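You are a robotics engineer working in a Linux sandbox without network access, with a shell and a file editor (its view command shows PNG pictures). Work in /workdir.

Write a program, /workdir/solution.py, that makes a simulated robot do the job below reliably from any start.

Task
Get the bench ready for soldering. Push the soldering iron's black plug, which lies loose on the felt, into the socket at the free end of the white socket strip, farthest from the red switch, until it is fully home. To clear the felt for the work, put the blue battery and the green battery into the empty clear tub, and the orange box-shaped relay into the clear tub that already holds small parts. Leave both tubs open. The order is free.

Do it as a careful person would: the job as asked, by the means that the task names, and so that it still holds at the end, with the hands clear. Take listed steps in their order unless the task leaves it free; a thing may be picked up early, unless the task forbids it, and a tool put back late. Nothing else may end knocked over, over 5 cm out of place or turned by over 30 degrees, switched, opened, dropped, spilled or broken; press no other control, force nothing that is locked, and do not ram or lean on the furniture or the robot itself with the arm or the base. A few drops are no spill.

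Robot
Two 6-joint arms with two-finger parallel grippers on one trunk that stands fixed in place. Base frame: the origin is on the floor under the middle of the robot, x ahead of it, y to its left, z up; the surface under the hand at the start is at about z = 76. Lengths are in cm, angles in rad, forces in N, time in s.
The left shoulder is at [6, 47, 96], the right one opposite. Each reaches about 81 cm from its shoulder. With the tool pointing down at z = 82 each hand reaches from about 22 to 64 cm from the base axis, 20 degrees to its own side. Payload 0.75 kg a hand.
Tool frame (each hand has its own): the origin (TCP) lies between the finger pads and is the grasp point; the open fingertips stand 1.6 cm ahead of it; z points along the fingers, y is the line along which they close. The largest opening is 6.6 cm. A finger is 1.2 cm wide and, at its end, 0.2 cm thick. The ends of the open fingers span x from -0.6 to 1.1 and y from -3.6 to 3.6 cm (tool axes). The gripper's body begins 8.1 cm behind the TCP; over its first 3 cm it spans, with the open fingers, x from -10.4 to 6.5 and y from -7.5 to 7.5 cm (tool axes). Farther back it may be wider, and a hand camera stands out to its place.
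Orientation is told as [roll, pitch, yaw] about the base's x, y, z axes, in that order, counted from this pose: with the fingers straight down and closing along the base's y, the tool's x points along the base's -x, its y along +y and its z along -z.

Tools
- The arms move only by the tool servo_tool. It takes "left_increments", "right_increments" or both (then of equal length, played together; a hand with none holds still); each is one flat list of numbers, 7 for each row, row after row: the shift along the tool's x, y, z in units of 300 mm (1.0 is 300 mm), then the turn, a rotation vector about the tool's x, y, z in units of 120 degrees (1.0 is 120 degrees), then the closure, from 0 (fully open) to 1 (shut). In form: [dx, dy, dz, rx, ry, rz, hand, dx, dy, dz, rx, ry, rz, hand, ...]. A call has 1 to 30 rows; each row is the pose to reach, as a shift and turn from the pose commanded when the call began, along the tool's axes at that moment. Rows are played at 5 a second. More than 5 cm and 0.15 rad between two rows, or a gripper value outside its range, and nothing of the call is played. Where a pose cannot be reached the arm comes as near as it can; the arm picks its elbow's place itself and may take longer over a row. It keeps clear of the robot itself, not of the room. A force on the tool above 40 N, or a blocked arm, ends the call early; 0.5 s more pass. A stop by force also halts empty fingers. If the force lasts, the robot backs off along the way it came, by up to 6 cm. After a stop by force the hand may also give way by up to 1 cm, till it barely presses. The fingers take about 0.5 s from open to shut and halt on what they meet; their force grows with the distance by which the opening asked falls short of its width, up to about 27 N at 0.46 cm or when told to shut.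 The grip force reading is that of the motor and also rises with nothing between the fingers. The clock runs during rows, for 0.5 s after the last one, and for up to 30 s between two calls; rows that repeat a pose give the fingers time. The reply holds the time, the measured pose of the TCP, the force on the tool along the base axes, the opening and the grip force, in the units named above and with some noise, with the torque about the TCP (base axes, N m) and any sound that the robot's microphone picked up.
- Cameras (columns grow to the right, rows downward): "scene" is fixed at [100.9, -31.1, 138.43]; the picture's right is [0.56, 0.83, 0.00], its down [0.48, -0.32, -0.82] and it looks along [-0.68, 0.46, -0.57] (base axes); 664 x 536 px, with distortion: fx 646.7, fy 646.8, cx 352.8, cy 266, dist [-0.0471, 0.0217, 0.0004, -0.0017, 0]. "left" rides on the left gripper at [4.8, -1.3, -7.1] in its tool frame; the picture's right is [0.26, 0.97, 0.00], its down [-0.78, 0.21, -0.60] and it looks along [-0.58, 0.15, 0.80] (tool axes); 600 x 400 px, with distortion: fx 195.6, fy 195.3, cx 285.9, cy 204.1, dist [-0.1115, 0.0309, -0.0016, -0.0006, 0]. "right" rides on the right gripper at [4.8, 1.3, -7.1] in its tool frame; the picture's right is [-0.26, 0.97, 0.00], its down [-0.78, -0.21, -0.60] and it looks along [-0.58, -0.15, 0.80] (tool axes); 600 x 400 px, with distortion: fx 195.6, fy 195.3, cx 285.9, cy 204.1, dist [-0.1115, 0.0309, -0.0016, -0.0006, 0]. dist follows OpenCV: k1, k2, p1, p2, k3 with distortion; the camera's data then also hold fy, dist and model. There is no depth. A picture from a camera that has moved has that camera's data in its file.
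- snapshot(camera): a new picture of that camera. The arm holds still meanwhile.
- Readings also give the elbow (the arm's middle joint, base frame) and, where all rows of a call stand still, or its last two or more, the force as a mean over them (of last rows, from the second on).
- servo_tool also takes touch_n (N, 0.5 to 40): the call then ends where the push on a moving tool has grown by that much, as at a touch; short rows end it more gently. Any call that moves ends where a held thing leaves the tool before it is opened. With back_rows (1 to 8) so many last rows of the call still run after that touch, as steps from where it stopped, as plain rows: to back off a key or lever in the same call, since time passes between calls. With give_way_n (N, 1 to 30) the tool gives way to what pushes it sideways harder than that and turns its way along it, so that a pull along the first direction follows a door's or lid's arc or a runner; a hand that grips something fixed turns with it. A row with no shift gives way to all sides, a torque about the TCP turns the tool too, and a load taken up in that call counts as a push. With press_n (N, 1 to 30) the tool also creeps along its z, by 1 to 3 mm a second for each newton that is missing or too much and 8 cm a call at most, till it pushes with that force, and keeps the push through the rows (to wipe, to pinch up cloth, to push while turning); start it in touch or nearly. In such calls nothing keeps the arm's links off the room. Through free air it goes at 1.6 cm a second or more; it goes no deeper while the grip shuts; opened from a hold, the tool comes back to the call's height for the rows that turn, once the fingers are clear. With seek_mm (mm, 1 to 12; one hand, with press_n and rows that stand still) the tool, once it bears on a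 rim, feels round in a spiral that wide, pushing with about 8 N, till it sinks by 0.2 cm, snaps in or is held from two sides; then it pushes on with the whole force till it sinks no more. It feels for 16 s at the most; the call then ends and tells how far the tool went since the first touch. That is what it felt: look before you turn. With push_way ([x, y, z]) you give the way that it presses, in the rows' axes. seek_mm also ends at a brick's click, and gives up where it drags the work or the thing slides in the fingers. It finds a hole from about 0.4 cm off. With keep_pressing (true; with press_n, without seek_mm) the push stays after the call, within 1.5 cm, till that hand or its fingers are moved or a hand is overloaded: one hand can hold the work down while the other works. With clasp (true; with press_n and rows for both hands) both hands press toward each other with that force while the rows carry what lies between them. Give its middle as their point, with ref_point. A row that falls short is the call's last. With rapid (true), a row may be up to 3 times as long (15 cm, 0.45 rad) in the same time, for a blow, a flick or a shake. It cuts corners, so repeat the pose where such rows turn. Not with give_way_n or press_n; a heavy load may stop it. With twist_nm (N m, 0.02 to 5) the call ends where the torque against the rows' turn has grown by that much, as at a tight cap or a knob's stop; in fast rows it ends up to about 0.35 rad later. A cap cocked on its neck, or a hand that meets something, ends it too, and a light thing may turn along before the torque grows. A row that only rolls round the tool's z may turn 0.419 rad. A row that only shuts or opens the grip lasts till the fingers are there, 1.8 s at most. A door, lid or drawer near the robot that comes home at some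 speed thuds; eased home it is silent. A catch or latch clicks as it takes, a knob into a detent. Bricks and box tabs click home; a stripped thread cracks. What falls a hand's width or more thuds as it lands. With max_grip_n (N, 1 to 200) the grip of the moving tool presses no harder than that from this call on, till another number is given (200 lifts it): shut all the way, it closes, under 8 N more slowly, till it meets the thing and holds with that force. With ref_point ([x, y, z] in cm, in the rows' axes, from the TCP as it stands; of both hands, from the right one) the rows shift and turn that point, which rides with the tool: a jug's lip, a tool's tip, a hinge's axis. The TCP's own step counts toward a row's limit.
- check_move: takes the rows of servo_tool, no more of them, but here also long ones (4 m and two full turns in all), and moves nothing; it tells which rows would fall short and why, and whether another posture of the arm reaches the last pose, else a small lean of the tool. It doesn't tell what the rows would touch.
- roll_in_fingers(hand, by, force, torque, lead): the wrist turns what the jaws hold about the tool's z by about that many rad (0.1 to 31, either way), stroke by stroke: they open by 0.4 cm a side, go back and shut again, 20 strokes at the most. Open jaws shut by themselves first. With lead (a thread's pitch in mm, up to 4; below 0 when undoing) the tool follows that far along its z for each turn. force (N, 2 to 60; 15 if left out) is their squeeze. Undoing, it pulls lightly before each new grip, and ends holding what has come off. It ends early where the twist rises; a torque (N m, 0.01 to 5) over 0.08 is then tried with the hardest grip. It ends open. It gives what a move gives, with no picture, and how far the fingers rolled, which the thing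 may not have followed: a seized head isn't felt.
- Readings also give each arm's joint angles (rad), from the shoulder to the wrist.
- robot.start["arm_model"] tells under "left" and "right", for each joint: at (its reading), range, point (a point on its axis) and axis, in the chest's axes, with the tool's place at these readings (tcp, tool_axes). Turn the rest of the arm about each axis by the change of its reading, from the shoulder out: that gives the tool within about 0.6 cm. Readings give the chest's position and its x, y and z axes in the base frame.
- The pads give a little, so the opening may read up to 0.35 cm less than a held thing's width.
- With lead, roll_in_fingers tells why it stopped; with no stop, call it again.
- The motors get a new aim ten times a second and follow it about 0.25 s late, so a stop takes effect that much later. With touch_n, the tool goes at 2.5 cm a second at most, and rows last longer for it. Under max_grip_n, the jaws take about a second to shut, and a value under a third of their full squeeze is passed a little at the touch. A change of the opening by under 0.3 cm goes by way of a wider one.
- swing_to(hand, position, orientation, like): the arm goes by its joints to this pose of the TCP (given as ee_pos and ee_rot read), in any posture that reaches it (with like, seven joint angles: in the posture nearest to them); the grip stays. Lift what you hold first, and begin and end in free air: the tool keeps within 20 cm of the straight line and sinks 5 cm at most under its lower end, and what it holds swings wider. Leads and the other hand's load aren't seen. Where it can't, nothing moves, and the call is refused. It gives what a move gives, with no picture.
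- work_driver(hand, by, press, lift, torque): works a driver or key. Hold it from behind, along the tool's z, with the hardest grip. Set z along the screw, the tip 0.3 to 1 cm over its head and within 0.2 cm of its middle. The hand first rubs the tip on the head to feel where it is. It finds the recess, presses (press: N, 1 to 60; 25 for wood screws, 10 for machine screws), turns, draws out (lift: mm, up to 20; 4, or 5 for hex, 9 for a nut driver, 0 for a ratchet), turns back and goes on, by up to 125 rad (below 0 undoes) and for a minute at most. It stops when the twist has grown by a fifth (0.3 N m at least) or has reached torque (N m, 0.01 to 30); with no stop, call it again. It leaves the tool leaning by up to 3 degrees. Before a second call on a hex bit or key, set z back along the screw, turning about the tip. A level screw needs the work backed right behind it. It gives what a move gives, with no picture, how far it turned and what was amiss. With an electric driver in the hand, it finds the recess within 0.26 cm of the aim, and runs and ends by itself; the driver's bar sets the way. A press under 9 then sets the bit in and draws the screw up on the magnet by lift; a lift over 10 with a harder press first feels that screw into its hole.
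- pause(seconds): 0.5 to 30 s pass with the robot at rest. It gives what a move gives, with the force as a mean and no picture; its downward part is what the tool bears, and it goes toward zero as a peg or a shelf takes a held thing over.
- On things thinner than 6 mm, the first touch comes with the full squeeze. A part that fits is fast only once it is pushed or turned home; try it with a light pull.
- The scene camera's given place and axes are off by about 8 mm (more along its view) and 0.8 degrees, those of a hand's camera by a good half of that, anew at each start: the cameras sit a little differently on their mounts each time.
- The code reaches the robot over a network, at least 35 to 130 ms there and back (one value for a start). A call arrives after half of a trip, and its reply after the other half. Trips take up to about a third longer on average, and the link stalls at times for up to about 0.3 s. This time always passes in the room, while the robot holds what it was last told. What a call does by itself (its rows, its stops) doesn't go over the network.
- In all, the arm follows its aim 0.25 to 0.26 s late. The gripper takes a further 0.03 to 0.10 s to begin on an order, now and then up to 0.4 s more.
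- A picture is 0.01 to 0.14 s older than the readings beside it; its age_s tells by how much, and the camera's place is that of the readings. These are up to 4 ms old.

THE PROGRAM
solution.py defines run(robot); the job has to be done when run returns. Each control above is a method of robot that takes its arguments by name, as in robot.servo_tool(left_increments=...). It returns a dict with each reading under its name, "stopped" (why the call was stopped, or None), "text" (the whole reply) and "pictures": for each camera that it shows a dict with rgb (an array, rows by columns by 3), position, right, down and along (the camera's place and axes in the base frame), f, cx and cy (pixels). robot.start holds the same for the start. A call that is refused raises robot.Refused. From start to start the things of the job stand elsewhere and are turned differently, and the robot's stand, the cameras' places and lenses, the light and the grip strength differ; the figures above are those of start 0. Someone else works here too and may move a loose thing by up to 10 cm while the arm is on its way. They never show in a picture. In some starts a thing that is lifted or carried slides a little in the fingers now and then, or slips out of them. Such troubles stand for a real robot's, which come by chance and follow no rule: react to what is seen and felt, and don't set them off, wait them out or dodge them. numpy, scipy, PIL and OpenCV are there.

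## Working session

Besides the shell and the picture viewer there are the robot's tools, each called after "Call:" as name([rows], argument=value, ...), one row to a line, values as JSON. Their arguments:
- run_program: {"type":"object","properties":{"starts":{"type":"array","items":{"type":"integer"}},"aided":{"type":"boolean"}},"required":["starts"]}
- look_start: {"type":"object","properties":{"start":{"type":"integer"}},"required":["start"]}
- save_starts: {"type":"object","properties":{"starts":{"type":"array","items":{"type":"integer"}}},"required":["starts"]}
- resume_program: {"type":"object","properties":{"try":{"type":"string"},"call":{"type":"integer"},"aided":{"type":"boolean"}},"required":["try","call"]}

Start 0 reads:
time_s: 0.0
left_ee_pos: [36.38, 20.81, 102.39]
left_ee_rot: [0.007, 0.007, 0.0]
left_ft_force: [0.3, 0.1, 0.3]
left_torque: [-0.02, 0.05, 0.04]
left_width: 6.6
left_grip_force: 0.0
left_joint angles: [0.712, 0.15, 0.0, 1.501, 0.0, 1.499, 0.71]
left_elbow: [13.91, 40.2, 124.81]
right_ee_pos: [27.86, -8.06, 106.97]
right_ee_rot: [-0.011, 0.006, 0.002]
right_ft_force: [0.5, 0.0, 0.0]
right_torque: [0.01, 0.01, 0.02]
right_width: 6.6
right_grip_force: 0.1
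right_joint angles: [1.059, 0.326, 0.0, 1.096, 0.0, 1.731, 1.058]
right_elbow: [13.49, -33.7, 122.48]
chest position: [0.01, -0.01, 96.0]
chest axes: [[1.0, 0.0, 0.0], [0.0, 1.0, 0.0], [0.0, 0.0, 1.0]]
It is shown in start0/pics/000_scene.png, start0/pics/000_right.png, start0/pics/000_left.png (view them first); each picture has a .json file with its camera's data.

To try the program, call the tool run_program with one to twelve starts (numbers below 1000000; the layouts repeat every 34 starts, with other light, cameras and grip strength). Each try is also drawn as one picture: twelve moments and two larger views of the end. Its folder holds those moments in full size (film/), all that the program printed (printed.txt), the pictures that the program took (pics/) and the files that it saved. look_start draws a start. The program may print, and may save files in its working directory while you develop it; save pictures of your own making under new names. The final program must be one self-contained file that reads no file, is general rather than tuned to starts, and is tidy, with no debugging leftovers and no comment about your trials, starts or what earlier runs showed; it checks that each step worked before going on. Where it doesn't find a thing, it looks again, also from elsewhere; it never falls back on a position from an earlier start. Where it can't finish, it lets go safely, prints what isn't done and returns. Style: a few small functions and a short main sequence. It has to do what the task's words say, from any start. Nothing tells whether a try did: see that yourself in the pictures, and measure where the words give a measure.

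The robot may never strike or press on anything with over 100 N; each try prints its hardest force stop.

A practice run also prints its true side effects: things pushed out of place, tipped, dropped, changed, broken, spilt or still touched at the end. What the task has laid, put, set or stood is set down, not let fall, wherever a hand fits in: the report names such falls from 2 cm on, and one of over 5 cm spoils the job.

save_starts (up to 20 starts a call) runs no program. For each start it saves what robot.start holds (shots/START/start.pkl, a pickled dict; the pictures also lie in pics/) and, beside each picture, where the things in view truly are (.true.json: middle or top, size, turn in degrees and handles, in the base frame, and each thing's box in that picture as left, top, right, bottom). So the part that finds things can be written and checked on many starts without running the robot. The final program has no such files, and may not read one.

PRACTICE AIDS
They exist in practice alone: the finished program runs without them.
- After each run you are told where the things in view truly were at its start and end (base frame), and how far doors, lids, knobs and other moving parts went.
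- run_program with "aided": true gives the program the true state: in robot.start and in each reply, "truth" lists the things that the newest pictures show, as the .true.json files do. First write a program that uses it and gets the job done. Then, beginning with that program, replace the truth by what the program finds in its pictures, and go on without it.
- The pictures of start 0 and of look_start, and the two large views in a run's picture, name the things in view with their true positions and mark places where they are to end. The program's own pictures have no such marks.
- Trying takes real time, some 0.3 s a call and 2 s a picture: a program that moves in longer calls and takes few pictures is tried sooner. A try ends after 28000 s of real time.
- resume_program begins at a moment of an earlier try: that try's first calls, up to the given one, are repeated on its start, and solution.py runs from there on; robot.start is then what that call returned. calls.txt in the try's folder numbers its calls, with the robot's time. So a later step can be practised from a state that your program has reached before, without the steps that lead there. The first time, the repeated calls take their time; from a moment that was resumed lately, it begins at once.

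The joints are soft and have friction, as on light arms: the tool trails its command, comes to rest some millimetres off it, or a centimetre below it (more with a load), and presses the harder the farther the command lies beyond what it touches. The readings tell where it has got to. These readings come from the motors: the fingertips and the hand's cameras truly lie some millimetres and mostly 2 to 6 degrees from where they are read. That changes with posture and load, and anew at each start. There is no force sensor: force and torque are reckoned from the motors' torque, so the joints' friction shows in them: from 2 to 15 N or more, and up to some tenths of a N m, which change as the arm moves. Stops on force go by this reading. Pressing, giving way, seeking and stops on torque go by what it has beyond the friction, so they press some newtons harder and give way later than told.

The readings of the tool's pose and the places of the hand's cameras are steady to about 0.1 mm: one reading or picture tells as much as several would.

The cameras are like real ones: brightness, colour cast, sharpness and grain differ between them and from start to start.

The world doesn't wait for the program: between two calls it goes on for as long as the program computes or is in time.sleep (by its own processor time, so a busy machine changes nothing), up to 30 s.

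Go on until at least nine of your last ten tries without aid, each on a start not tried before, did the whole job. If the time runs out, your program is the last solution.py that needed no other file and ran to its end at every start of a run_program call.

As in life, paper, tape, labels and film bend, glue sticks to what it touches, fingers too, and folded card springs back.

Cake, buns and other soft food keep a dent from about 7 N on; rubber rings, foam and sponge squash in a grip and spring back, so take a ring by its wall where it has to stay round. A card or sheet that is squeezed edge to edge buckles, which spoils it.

```bash
cd /workdir; ls -laR . | head -50; cat start0/pics/*.json; nproc; free -g; python3 -V; pip list 2>/dev/null
```

```text
.:
total 16
drwxr-xr-x  4 agent agent 4096 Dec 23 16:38 .
drwxr-xr-x 22 root  root  4096 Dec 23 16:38 ..
drwxr-xr-x  2 agent agent 4096 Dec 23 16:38 pics
drwxr-xr-x  3 agent agent 4096 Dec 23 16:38 start0

./pics:
total 8
drwxr-xr-x 2 agent agent 4096 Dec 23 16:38 .
drwxr-xr-x 4 agent agent 4096 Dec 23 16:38 ..

./start0:
total 12
drwxr-xr-x 3 agent agent 4096 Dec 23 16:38 .
drwxr-xr-x 4 agent agent 4096 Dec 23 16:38 ..
drwxr-xr-x 2 agent agent 4096 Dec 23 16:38 pics

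./start0/pics:
total 1192
drwxr-xr-x 2 agent agent   4096 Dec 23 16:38 .
drwxr-xr-x 3 agent agent   4096 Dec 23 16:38 ..
-rw-r--r-- 1 agent agent    275 Jan  1  1970 000_left.json
-rw-r--r-- 1 agent agent 350116 Jan  1  1970 000_left.png
-rw-r--r-- 1 agent agent    278 Jan  1  1970 000_right.json
-rw-r--r-- 1 agent agent 337656 Jan  1  1970 000_right.png
-rw-r--r-- 1 agent agent    273 Jan  1  1970 000_scene.json
-rw-r--r-- 1 agent agent 506113 Jan  1  1970 000_scene.png
{"position": [31.55, 19.63, 109.61], "right": [-0.2549, 0.9669, 0.006], "down": [0.7808, 0.2022, 0.5911], "along": [0.5704, 0.1553, -0.8065], "f": 195.6, "cx": 285.9, "cy": 204.1, "fy": 195.3, "dist": [-0.1115, 0.0309, -0.0016, -0.0006, 0], "model": "radial", "age_s": 0.043}{"position": [23.04, -6.61, 114.11], "right": [0.2545, 0.9669, -0.0148], "down": [0.7801, -0.1962, 0.5941], "along": [0.5715, -0.1628, -0.8043], "f": 195.6, "cx": 285.9, "cy": 204.1, "fy": 195.3, "dist": [-0.1115, 0.0309, -0.0016, -0.0006, 0], "model": "radial", "age_s": 0.022}{"position": [100.9, -31.1, 138.43], "right": [0.5562, 0.8311, 0.0], "down": [0.4769, -0.3192, -0.819], "along": [-0.6806, 0.4555, -0.5738], "f": 646.7, "cx": 352.8, "cy": 266.0, "fy": 646.8, "dist": [-0.0471, 0.0217, 0.0004, -0.0017, 0], "model": "radial", "age_s": 0.126}2
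               total        used        free      shared  buff/cache   available
Mem:               3           0           3           0           0           3
Swap:              0           0           0
Python 3.13.15
```

View /workdir/start0/pics/000_scene.png

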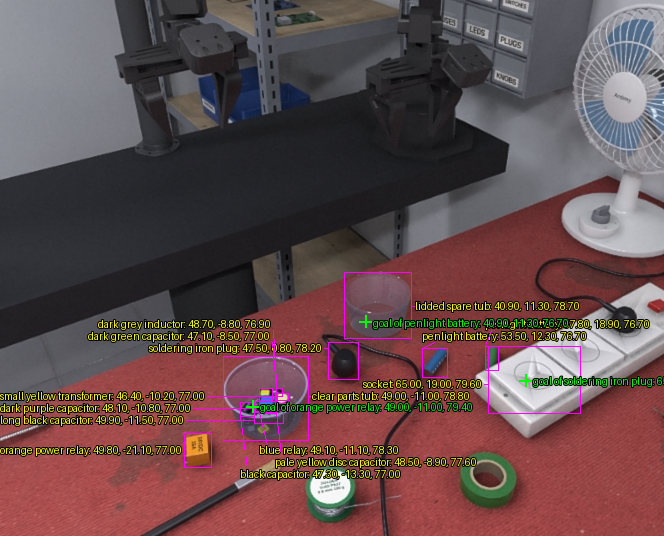

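View /workdir/start0/pics/000_right.png

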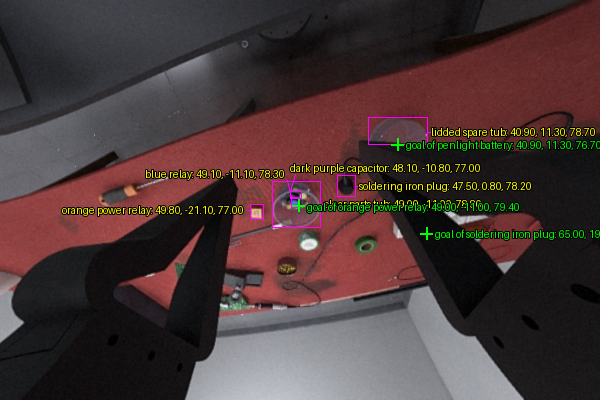

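View /workdir/start0/pics/000_left.png

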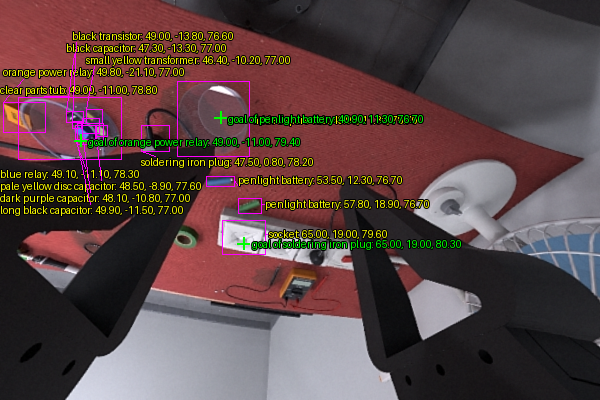

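Call:
save_starts(starts=[0,1,2,3,4,5,6,7,8,9,10,11,12,13,14,15,16,17,18,19])

```text
shots/0: start.pkl, pics/000_scene.true.json, pics/000_right.true.json, pics/000_left.true.json
shots/1: start.pkl, pics/000_scene.true.json, pics/000_right.true.json, pics/000_left.true.json
shots/2: start.pkl, pics/000_scene.true.json, pics/000_right.true.json, pics/000_left.true.json
shots/3: start.pkl, pics/000_scene.true.json, pics/000_right.true.json, pics/000_left.true.json
shots/4: start.pkl, pics/000_scene.true.json, pics/000_right.true.json, pics/000_left.true.json
shots/5: start.pkl, pics/000_scene.true.json, pics/000_right.true.json, pics/000_left.true.json
shots/6: start.pkl, pics/000_scene.true.json, pics/000_right.true.json, pics/000_left.true.json
shots/7: start.pkl, pics/000_scene.true.json, pics/000_right.true.json, pics/000_left.true.json
shots/8: start.pkl, pics/000_scene.true.json, pics/000_right.true.json, pics/000_left.true.json
shots/9: start.pkl, pics/000_scene.true.json, pics/000_right.true.json, pics/000_left.true.json
shots/10: start.pkl, pics/000_scene.true.json, pics/000_right.true.json, pics/000_left.true.json
shots/11: start.pkl, pics/000_scene.true.json, pics/000_right.true.json, pics/000_left.true.json
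shots/12: start.pkl, pics/000_scene.true.json, pics/000_right.true.json, pics/000_left.true.json
shots/13: start.pkl, pics/000_scene.true.json, pics/000_right.true.json, pics/000_left.true.json
shots/14: start.pkl, pics/000_scene.true.json, pics/000_right.true.json, pics/000_left.true.json
shots/15: start.pkl, pics/000_scene.true.json, pics/000_right.true.json, pics/000_left.true.json
shots/16: start.pkl, pics/000_scene.true.json, pics/000_right.true.json, pics/000_left.true.json
shots/17: start.pkl, pics/000_scene.true.json, pics/000_right.true.json, pics/000_left.true.json
shots/18: start.pkl, pics/000_scene.true.json, pics/000_right.true.json, pics/000_left.true.json
shots/19: start.pkl, pics/000_scene.true.json, pics/000_right.true.json, pics/000_left.true.json
```

```bash
cd /workdir; ls -R shots | head -40; python3 -c "
import numpy, scipy, cv2, PIL; print(numpy.__version__, scipy.__version__, cv2.__version__, PIL.__version__)"; python3 -c "import matplotlib" ; python3 -c "import sklearn"; python3 -c "import torch"; which gcc g++ cc
```

```text
shots:
0
1
10
11
12
13
14
15
16
17
18
19
2
3
4
5
6
7
8
9

shots/0:
pics
start.pkl

shots/0/pics:
000_left.json
000_left.png
000_left.true.json
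000_right.json
000_right.png
000_right.true.json
000_scene.json
000_scene.png
000_scene.true.json

shots/1:
pics
start.pkl
2.3.5 1.16.1 4.12.0 12.3.0Traceback (most recent call last):
  File "<string>", line 1, in <module>
    import matplotlib
ModuleNotFoundError: No module named 'matplotlib'
Traceback (most recent call last):
  File "<string>", line 1, in <module>
    import sklearn
ModuleNotFoundError: No module named 'sklearn'
Traceback (most recent call last):
  File "<string>", line 1, in <module>
    import torch
ModuleNotFoundError: No module named 'torch'
which: no gcc in (/usr/local/sbin:/usr/local/bin:/usr/sbin:/usr/bin:/sbin:/bin)
which: no g++ in (/usr/local/sbin:/usr/local/bin:/usr/sbin:/usr/bin:/sbin:/bin)
which: no cc in (/usr/local/sbin:/usr/local/bin:/usr/sbin:/usr/bin:/sbin:/bin)
```

```bash
cd /workdir; ls; cat shots/0/pics/000_scene.true.json; echo; python3 -c "
import pickle
d=pickle.load(open('shots/0/start.pkl','rb'))
for k,v in d.items():
    if k=='pictures':
        for c,p in v.items(): print(c,{a:(b if a!='rgb' else b.shape) for a,b in p.items()})
    else: print(k,repr(v))
"
```

```text
pics
shots
start0
{"time_s": 0.0, "things": [{"name": "soldering iron plug", "centre": [47.5, 0.8, 78.2], "size": [3.6, 5.2, 4.2], "yaw": -87.0, "tilt": 4, "foot_top_z": [75.9, 80.4], "box": [328, 342, 358, 379]}, {"name": "socket", "centre": [65.0, 19.0, 79.6], "size": [8.4, 8.4, 0.9], "yaw": 90.0, "tilt": 0, "foot_top_z": [79.1, 80.0], "box": [488, 346, 580, 413]}, {"name": "penlight battery", "centre": [53.5, 12.3, 76.7], "size": [5.0, 1.4, 1.4], "yaw": 114.0, "tilt": 0, "foot_top_z": [76.0, 77.4], "box": [422, 348, 447, 377]}, {"name": "lidded spare tub", "centre": [40.9, 11.3, 78.7], "size": [9.8, 9.8, 5.3], "yaw": -43.0, "tilt": 0, "foot_top_z": [76.0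, 81.3], "box": [344, 272, 411, 338]}, {"name": "penlight battery", "centre": [57.8, 18.9, 76.7], "size": [5.0, 1.4, 1.4], "yaw": -49.0, "tilt": 0, "foot_top_z": [76.0, 77.4], "box": [485, 346, 498, 370]}, {"name": "orange power relay", "centre": [49.8, -21.1, 77.0], "size": [2.9, 2.9, 2.0], "yaw": -20.0, "tilt": 0, "foot_top_z": [76.0, 78.0], "box": [184, 433, 211, 467]}, {"name": "clear parts tub", "centre": [49.0, -11.0, 78.8], "size": [9.8, 9.8, 5.6], "yaw": 90.0, "tilt": 0, "foot_top_z": [76.0, 81.6], "box": [223, 356, 308, 440]}, {"name": "small yellow transformer", "centre": [46.4, -10.2, 77.0], "size": [1.6, 1.3, 1.4], "yaw": 55.0, "tilt": 90, "foot_top_z": [76.4, 77.7], "box": [259, 388, 272, 401]}, {"name": "dark green capacitor", "centre": [47.1, -8.5, 77.0], "size": [0.8, 0.8, 1.2], "yaw": 90.0, "tilt": 180, "foot_top_z": [76.4, 77.6], "box": [276, 388, 282, 396]}, {"name": "blue relay", "centre": [49.1, -11.1, 78.3], "size": [1.6, 1.5, 1.5], "yaw": -128.0, "tilt": 92, "foot_top_z": [77.6, 79.1], "box": [259, 396, 276, 413]}, {"name": "pale yellow disc capacitor", "centre": [48.5, -8.9, 77.6], "size": [1.4, 0.5, 1.6], "yaw": 109.0, "tilt": 90, "foot_top_z": [77.3, 77.8], "box": [275, 393, 288, 403]}, {"name": "black capacitor", "centre": [47.3, -13.3, 77.0], "size": [1.2, 1.2, 1.8], "yaw": -145.0, "tilt": 90, "foot_top_z": [76.2, 77.8], "box": [240, 402, 254, 416]}, {"name": "dark purple capacitor", "centre": [48.1, -10.8, 77.0], "size": [1.2, 1.2, 2.4], "yaw": 140.0, "tilt": 90, "foot_top_z": [76.2, 77.8], "box": [255, 401, 277, 412]}, {"name": "dark grey inductor", "centre": [48.7, -8.8, 76.9], "size": [1.2, 1.0, 1.1], "yaw": 90.0, "tilt": 90, "foot_top_z": [76.4, 77.3], "box": [277, 400, 289, 409]}, {"name": "long black capacitor", "centre": [49.9, -11.5,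 77.0], "size": [1.3, 1.3, 3.4], "yaw": 142.0, "tilt": 90, "foot_top_z": [76.1, 77.8], "box": [254, 411, 283, 423]}, {"name": "black transistor", "centre": [49.0, -13.8, 76.6], "size": [1.0, 0.4, 1.2], "yaw": 140.0, "tilt": 90, "foot_top_z": [76.4, 76.8]}]}
stopped None
text 'time_s: 0.0\nleft_ee_pos: [36.38, 20.81, 102.39]\nleft_ee_rot: [0.007, 0.007, 0.0]\nleft_ft_force: [0.3, 0.1, 0.3]\nleft_torque: [-0.02, 0.05, 0.04]\nleft_width: 6.6\nleft_grip_force: 0.0\nleft_joint angles: [0.712, 0.15, 0.0, 1.501, 0.0, 1.499, 0.71]\nleft_elbow: [13.91, 40.2, 124.81]\nright_ee_pos: [27.86, -8.06, 106.97]\nright_ee_rot: [-0.011, 0.006, 0.002]\nright_ft_force: [0.5, 0.0, 0.0]\nright_torque: [0.01, 0.01, 0.02]\nright_width: 6.6\nright_grip_force: 0.1\nright_joint angles: [1.059, 0.326, 0.0, 1.096, 0.0, 1.731, 1.058]\nright_elbow: [13.49, -33.7, 122.48]\nchest position: [0.01, -0.01, 96.0]\nchest axes: [[1.0, 0.0, 0.0], [0.0, 1.0, 0.0], [0.0, 0.0, 1.0]]'
time_s 0.0
left_ee_pos [36.38, 20.81, 102.39]
left_ee_rot [0.007, 0.007, 0.0]
left_ft_force [0.3, 0.1, 0.3]
left_torque [-0.02, 0.05, 0.04]
left_width 6.6
left_grip_force 0.0
left_joint angles [0.712, 0.15, 0.0, 1.501, 0.0, 1.499, 0.71]
left_elbow [13.91, 40.2, 124.81]
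right_ee_pos [27.86, -8.06, 106.97]
right_ee_rot [-0.011, 0.006, 0.002]
right_ft_force [0.5, 0.0, 0.0]
right_torque [0.01, 0.01, 0.02]
right_width 6.6
right_grip_force 0.1
right_joint angles [1.059, 0.326, 0.0, 1.096, 0.0, 1.731, 1.058]
right_elbow [13.49, -33.7, 122.48]
chest position [0.01, -0.01, 96.0]
chest axes [[1.0, 0.0, 0.0], [0.0, 1.0, 0.0], [0.0, 0.0, 1.0]]
scene {'position': array([100.9 , -31.1 , 138.43]), 'right': array([0.5562, 0.8311, 0.    ]), 'down': array([ 0.4769, -0.3192, -0.819 ]), 'along': array([-0.6806,  0.4555, -0.5738]), 'f': 646.7, 'cx': 352.8, 'cy': 266.0, 'fy': 646.8, 'dist': array([-0.0471,  0.0217,  0.0004, -0.0017,  0.    ]), 'model': 'radial', 'age_s': 0.126, 'rgb': (536, 664, 3)}
right {'position': array([ 23.04,  -6.61, 114.11]), 'right': array([ 0.2545,  0.9669, -0.0148]), 'down': array([ 0.7801, -0.1962,  0.5941]), 'along': array([ 0.5715, -0.1628, -0.8043]), 'f': 195.6, 'cx': 285.9, 'cy': 204.1, 'fy': 195.3, 'dist': array([-0.1115,  0.0309, -0.0016, -0.0006,  0.    ]), 'model': 'radial', 'age_s': 0.022, 'rgb': (400, 600, 3)}
left {'position': array([ 31.55,  19.63, 109.61]), 'right': array([-0.2549,  0.9669,  0.006 ]), 'down': array([0.7808, 0.2022, 0.5911]), 'along': array([ 0.5704,  0.1553, -0.8065]), 'f': 195.6, 'cx': 285.9, 'cy': 204.1, 'fy': 195.3, 'dist': array([-0.1115,  0.0309, -0.0016, -0.0006,  0.    ]), 'model': 'radial', 'age_s': 0.043, 'rgb': (400, 600, 3)}
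arm_model {'left': {'at': [0.71227, 0.15045, 0.0, 1.50063, 0.0, 1.49994, 0.71087], 'range': [[-3.05433, 3.05433], [-1.81514, 1.22173], [0.0, 0.0], [0.03491, 3.10669], [-3.05433, 3.05433], [-1.8326, 2.19911], [-3.05433, 3.05433]], 'point': [[6.0, 47.0, -4.8], [6.0, 47.0, 0.0], [6.0, 47.0, 0.0], [13.86, 40.21, 28.77], [28.95, 27.18, 27.16], [36.49, 20.67, 26.36], [36.42, 20.73, 15.89]], 'axis': [[0.0, 0.0, -1.0], [0.6536, 0.7568, 0.0], [0.0, 0.0, 0.0], [0.6536, 0.7568, 0.0], [-0.7544, 0.6515, 0.0802], [0.6536, 0.7568, 0.0], [0.0071, -0.0062, 1.0]], 'slides': [False, False, False, False, False, False, False], 'tcp': [36.36, 20.79, 6.39], 'tool_axes': [[-1.0, 0.0007, 0.0063], [0.0007, 1.0, 0.0062], [-0.0063, 0.0062, -1.0]]}, 'right': {'at': [1.05976, 0.32585, 0.0, 1.09659, -0.00052, 1.73172, 1.05732], 'range': [[-3.05433, 3.05433], [-1.81514, 1.22173], [0.0, 0.0], [0.03491, 3.10669], [-3.05433, 3.05433], [-1.8326, 2.19911], [-3.05433, 3.05433]], 'point': [[6.0, -47.0, -4.81], [6.0, -47.0, 0.0], [6.0, -47.0, 0.0], [13.46, -33.7, 26.51], [23.13, -16.45, 29.47], [27.97, -7.82, 30.95], [27.91, -7.94, 20.47]], 'axis': [[0.0, 0.0, 1.0], [-0.8722, 0.4891, 0.0], [0.0, 0.0, 0.0], [-0.8722, 0.4891, 0.0], [0.4837, 0.8627, 0.1478], [-0.8722, 0.4891, -0.0005], [-0.0057, -0.0112, -0.9999]], 'slides': [False, False, False, False, False, False, False], 'tcp': [27.86, -8.04, 10.98], 'tool_axes': [[-1.0, -0.0016, 0.0049], [-0.0017, 0.9999, -0.0111], [-0.0049, -0.0112, -0.9999]]}}
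```

Call:
save_starts(starts=[20,21,22,23,24,25,26,27,28,29,30,31,32,33])

```text
shots/20: start.pkl, pics/000_scene.true.json, pics/000_right.true.json, pics/000_left.true.json
shots/21: start.pkl, pics/000_scene.true.json, pics/000_right.true.json, pics/000_left.true.json
shots/22: start.pkl, pics/000_scene.true.json, pics/000_right.true.json, pics/000_left.true.json
shots/23: start.pkl, pics/000_scene.true.json, pics/000_right.true.json, pics/000_left.true.json
shots/24: start.pkl, pics/000_scene.true.json, pics/000_right.true.json, pics/000_left.true.json
shots/25: start.pkl, pics/000_scene.true.json, pics/000_right.true.json, pics/000_left.true.json
shots/26: start.pkl, pics/000_scene.true.json, pics/000_right.true.json, pics/000_left.true.json
shots/27: start.pkl, pics/000_scene.true.json, pics/000_right.true.json, pics/000_left.true.json
shots/28: start.pkl, pics/000_scene.true.json, pics/000_right.true.json, pics/000_left.true.json
shots/29: start.pkl, pics/000_scene.true.json, pics/000_right.true.json, pics/000_left.true.json
shots/30: start.pkl, pics/000_scene.true.json, pics/000_right.true.json, pics/000_left.true.json
shots/31: start.pkl, pics/000_scene.true.json, pics/000_right.true.json, pics/000_left.true.json
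shots/32: start.pkl, pics/000_scene.true.json, pics/000_right.true.json, pics/000_left.true.json
shots/33: start.pkl, pics/000_scene.true.json, pics/000_right.true.json, pics/000_left.true.json
```

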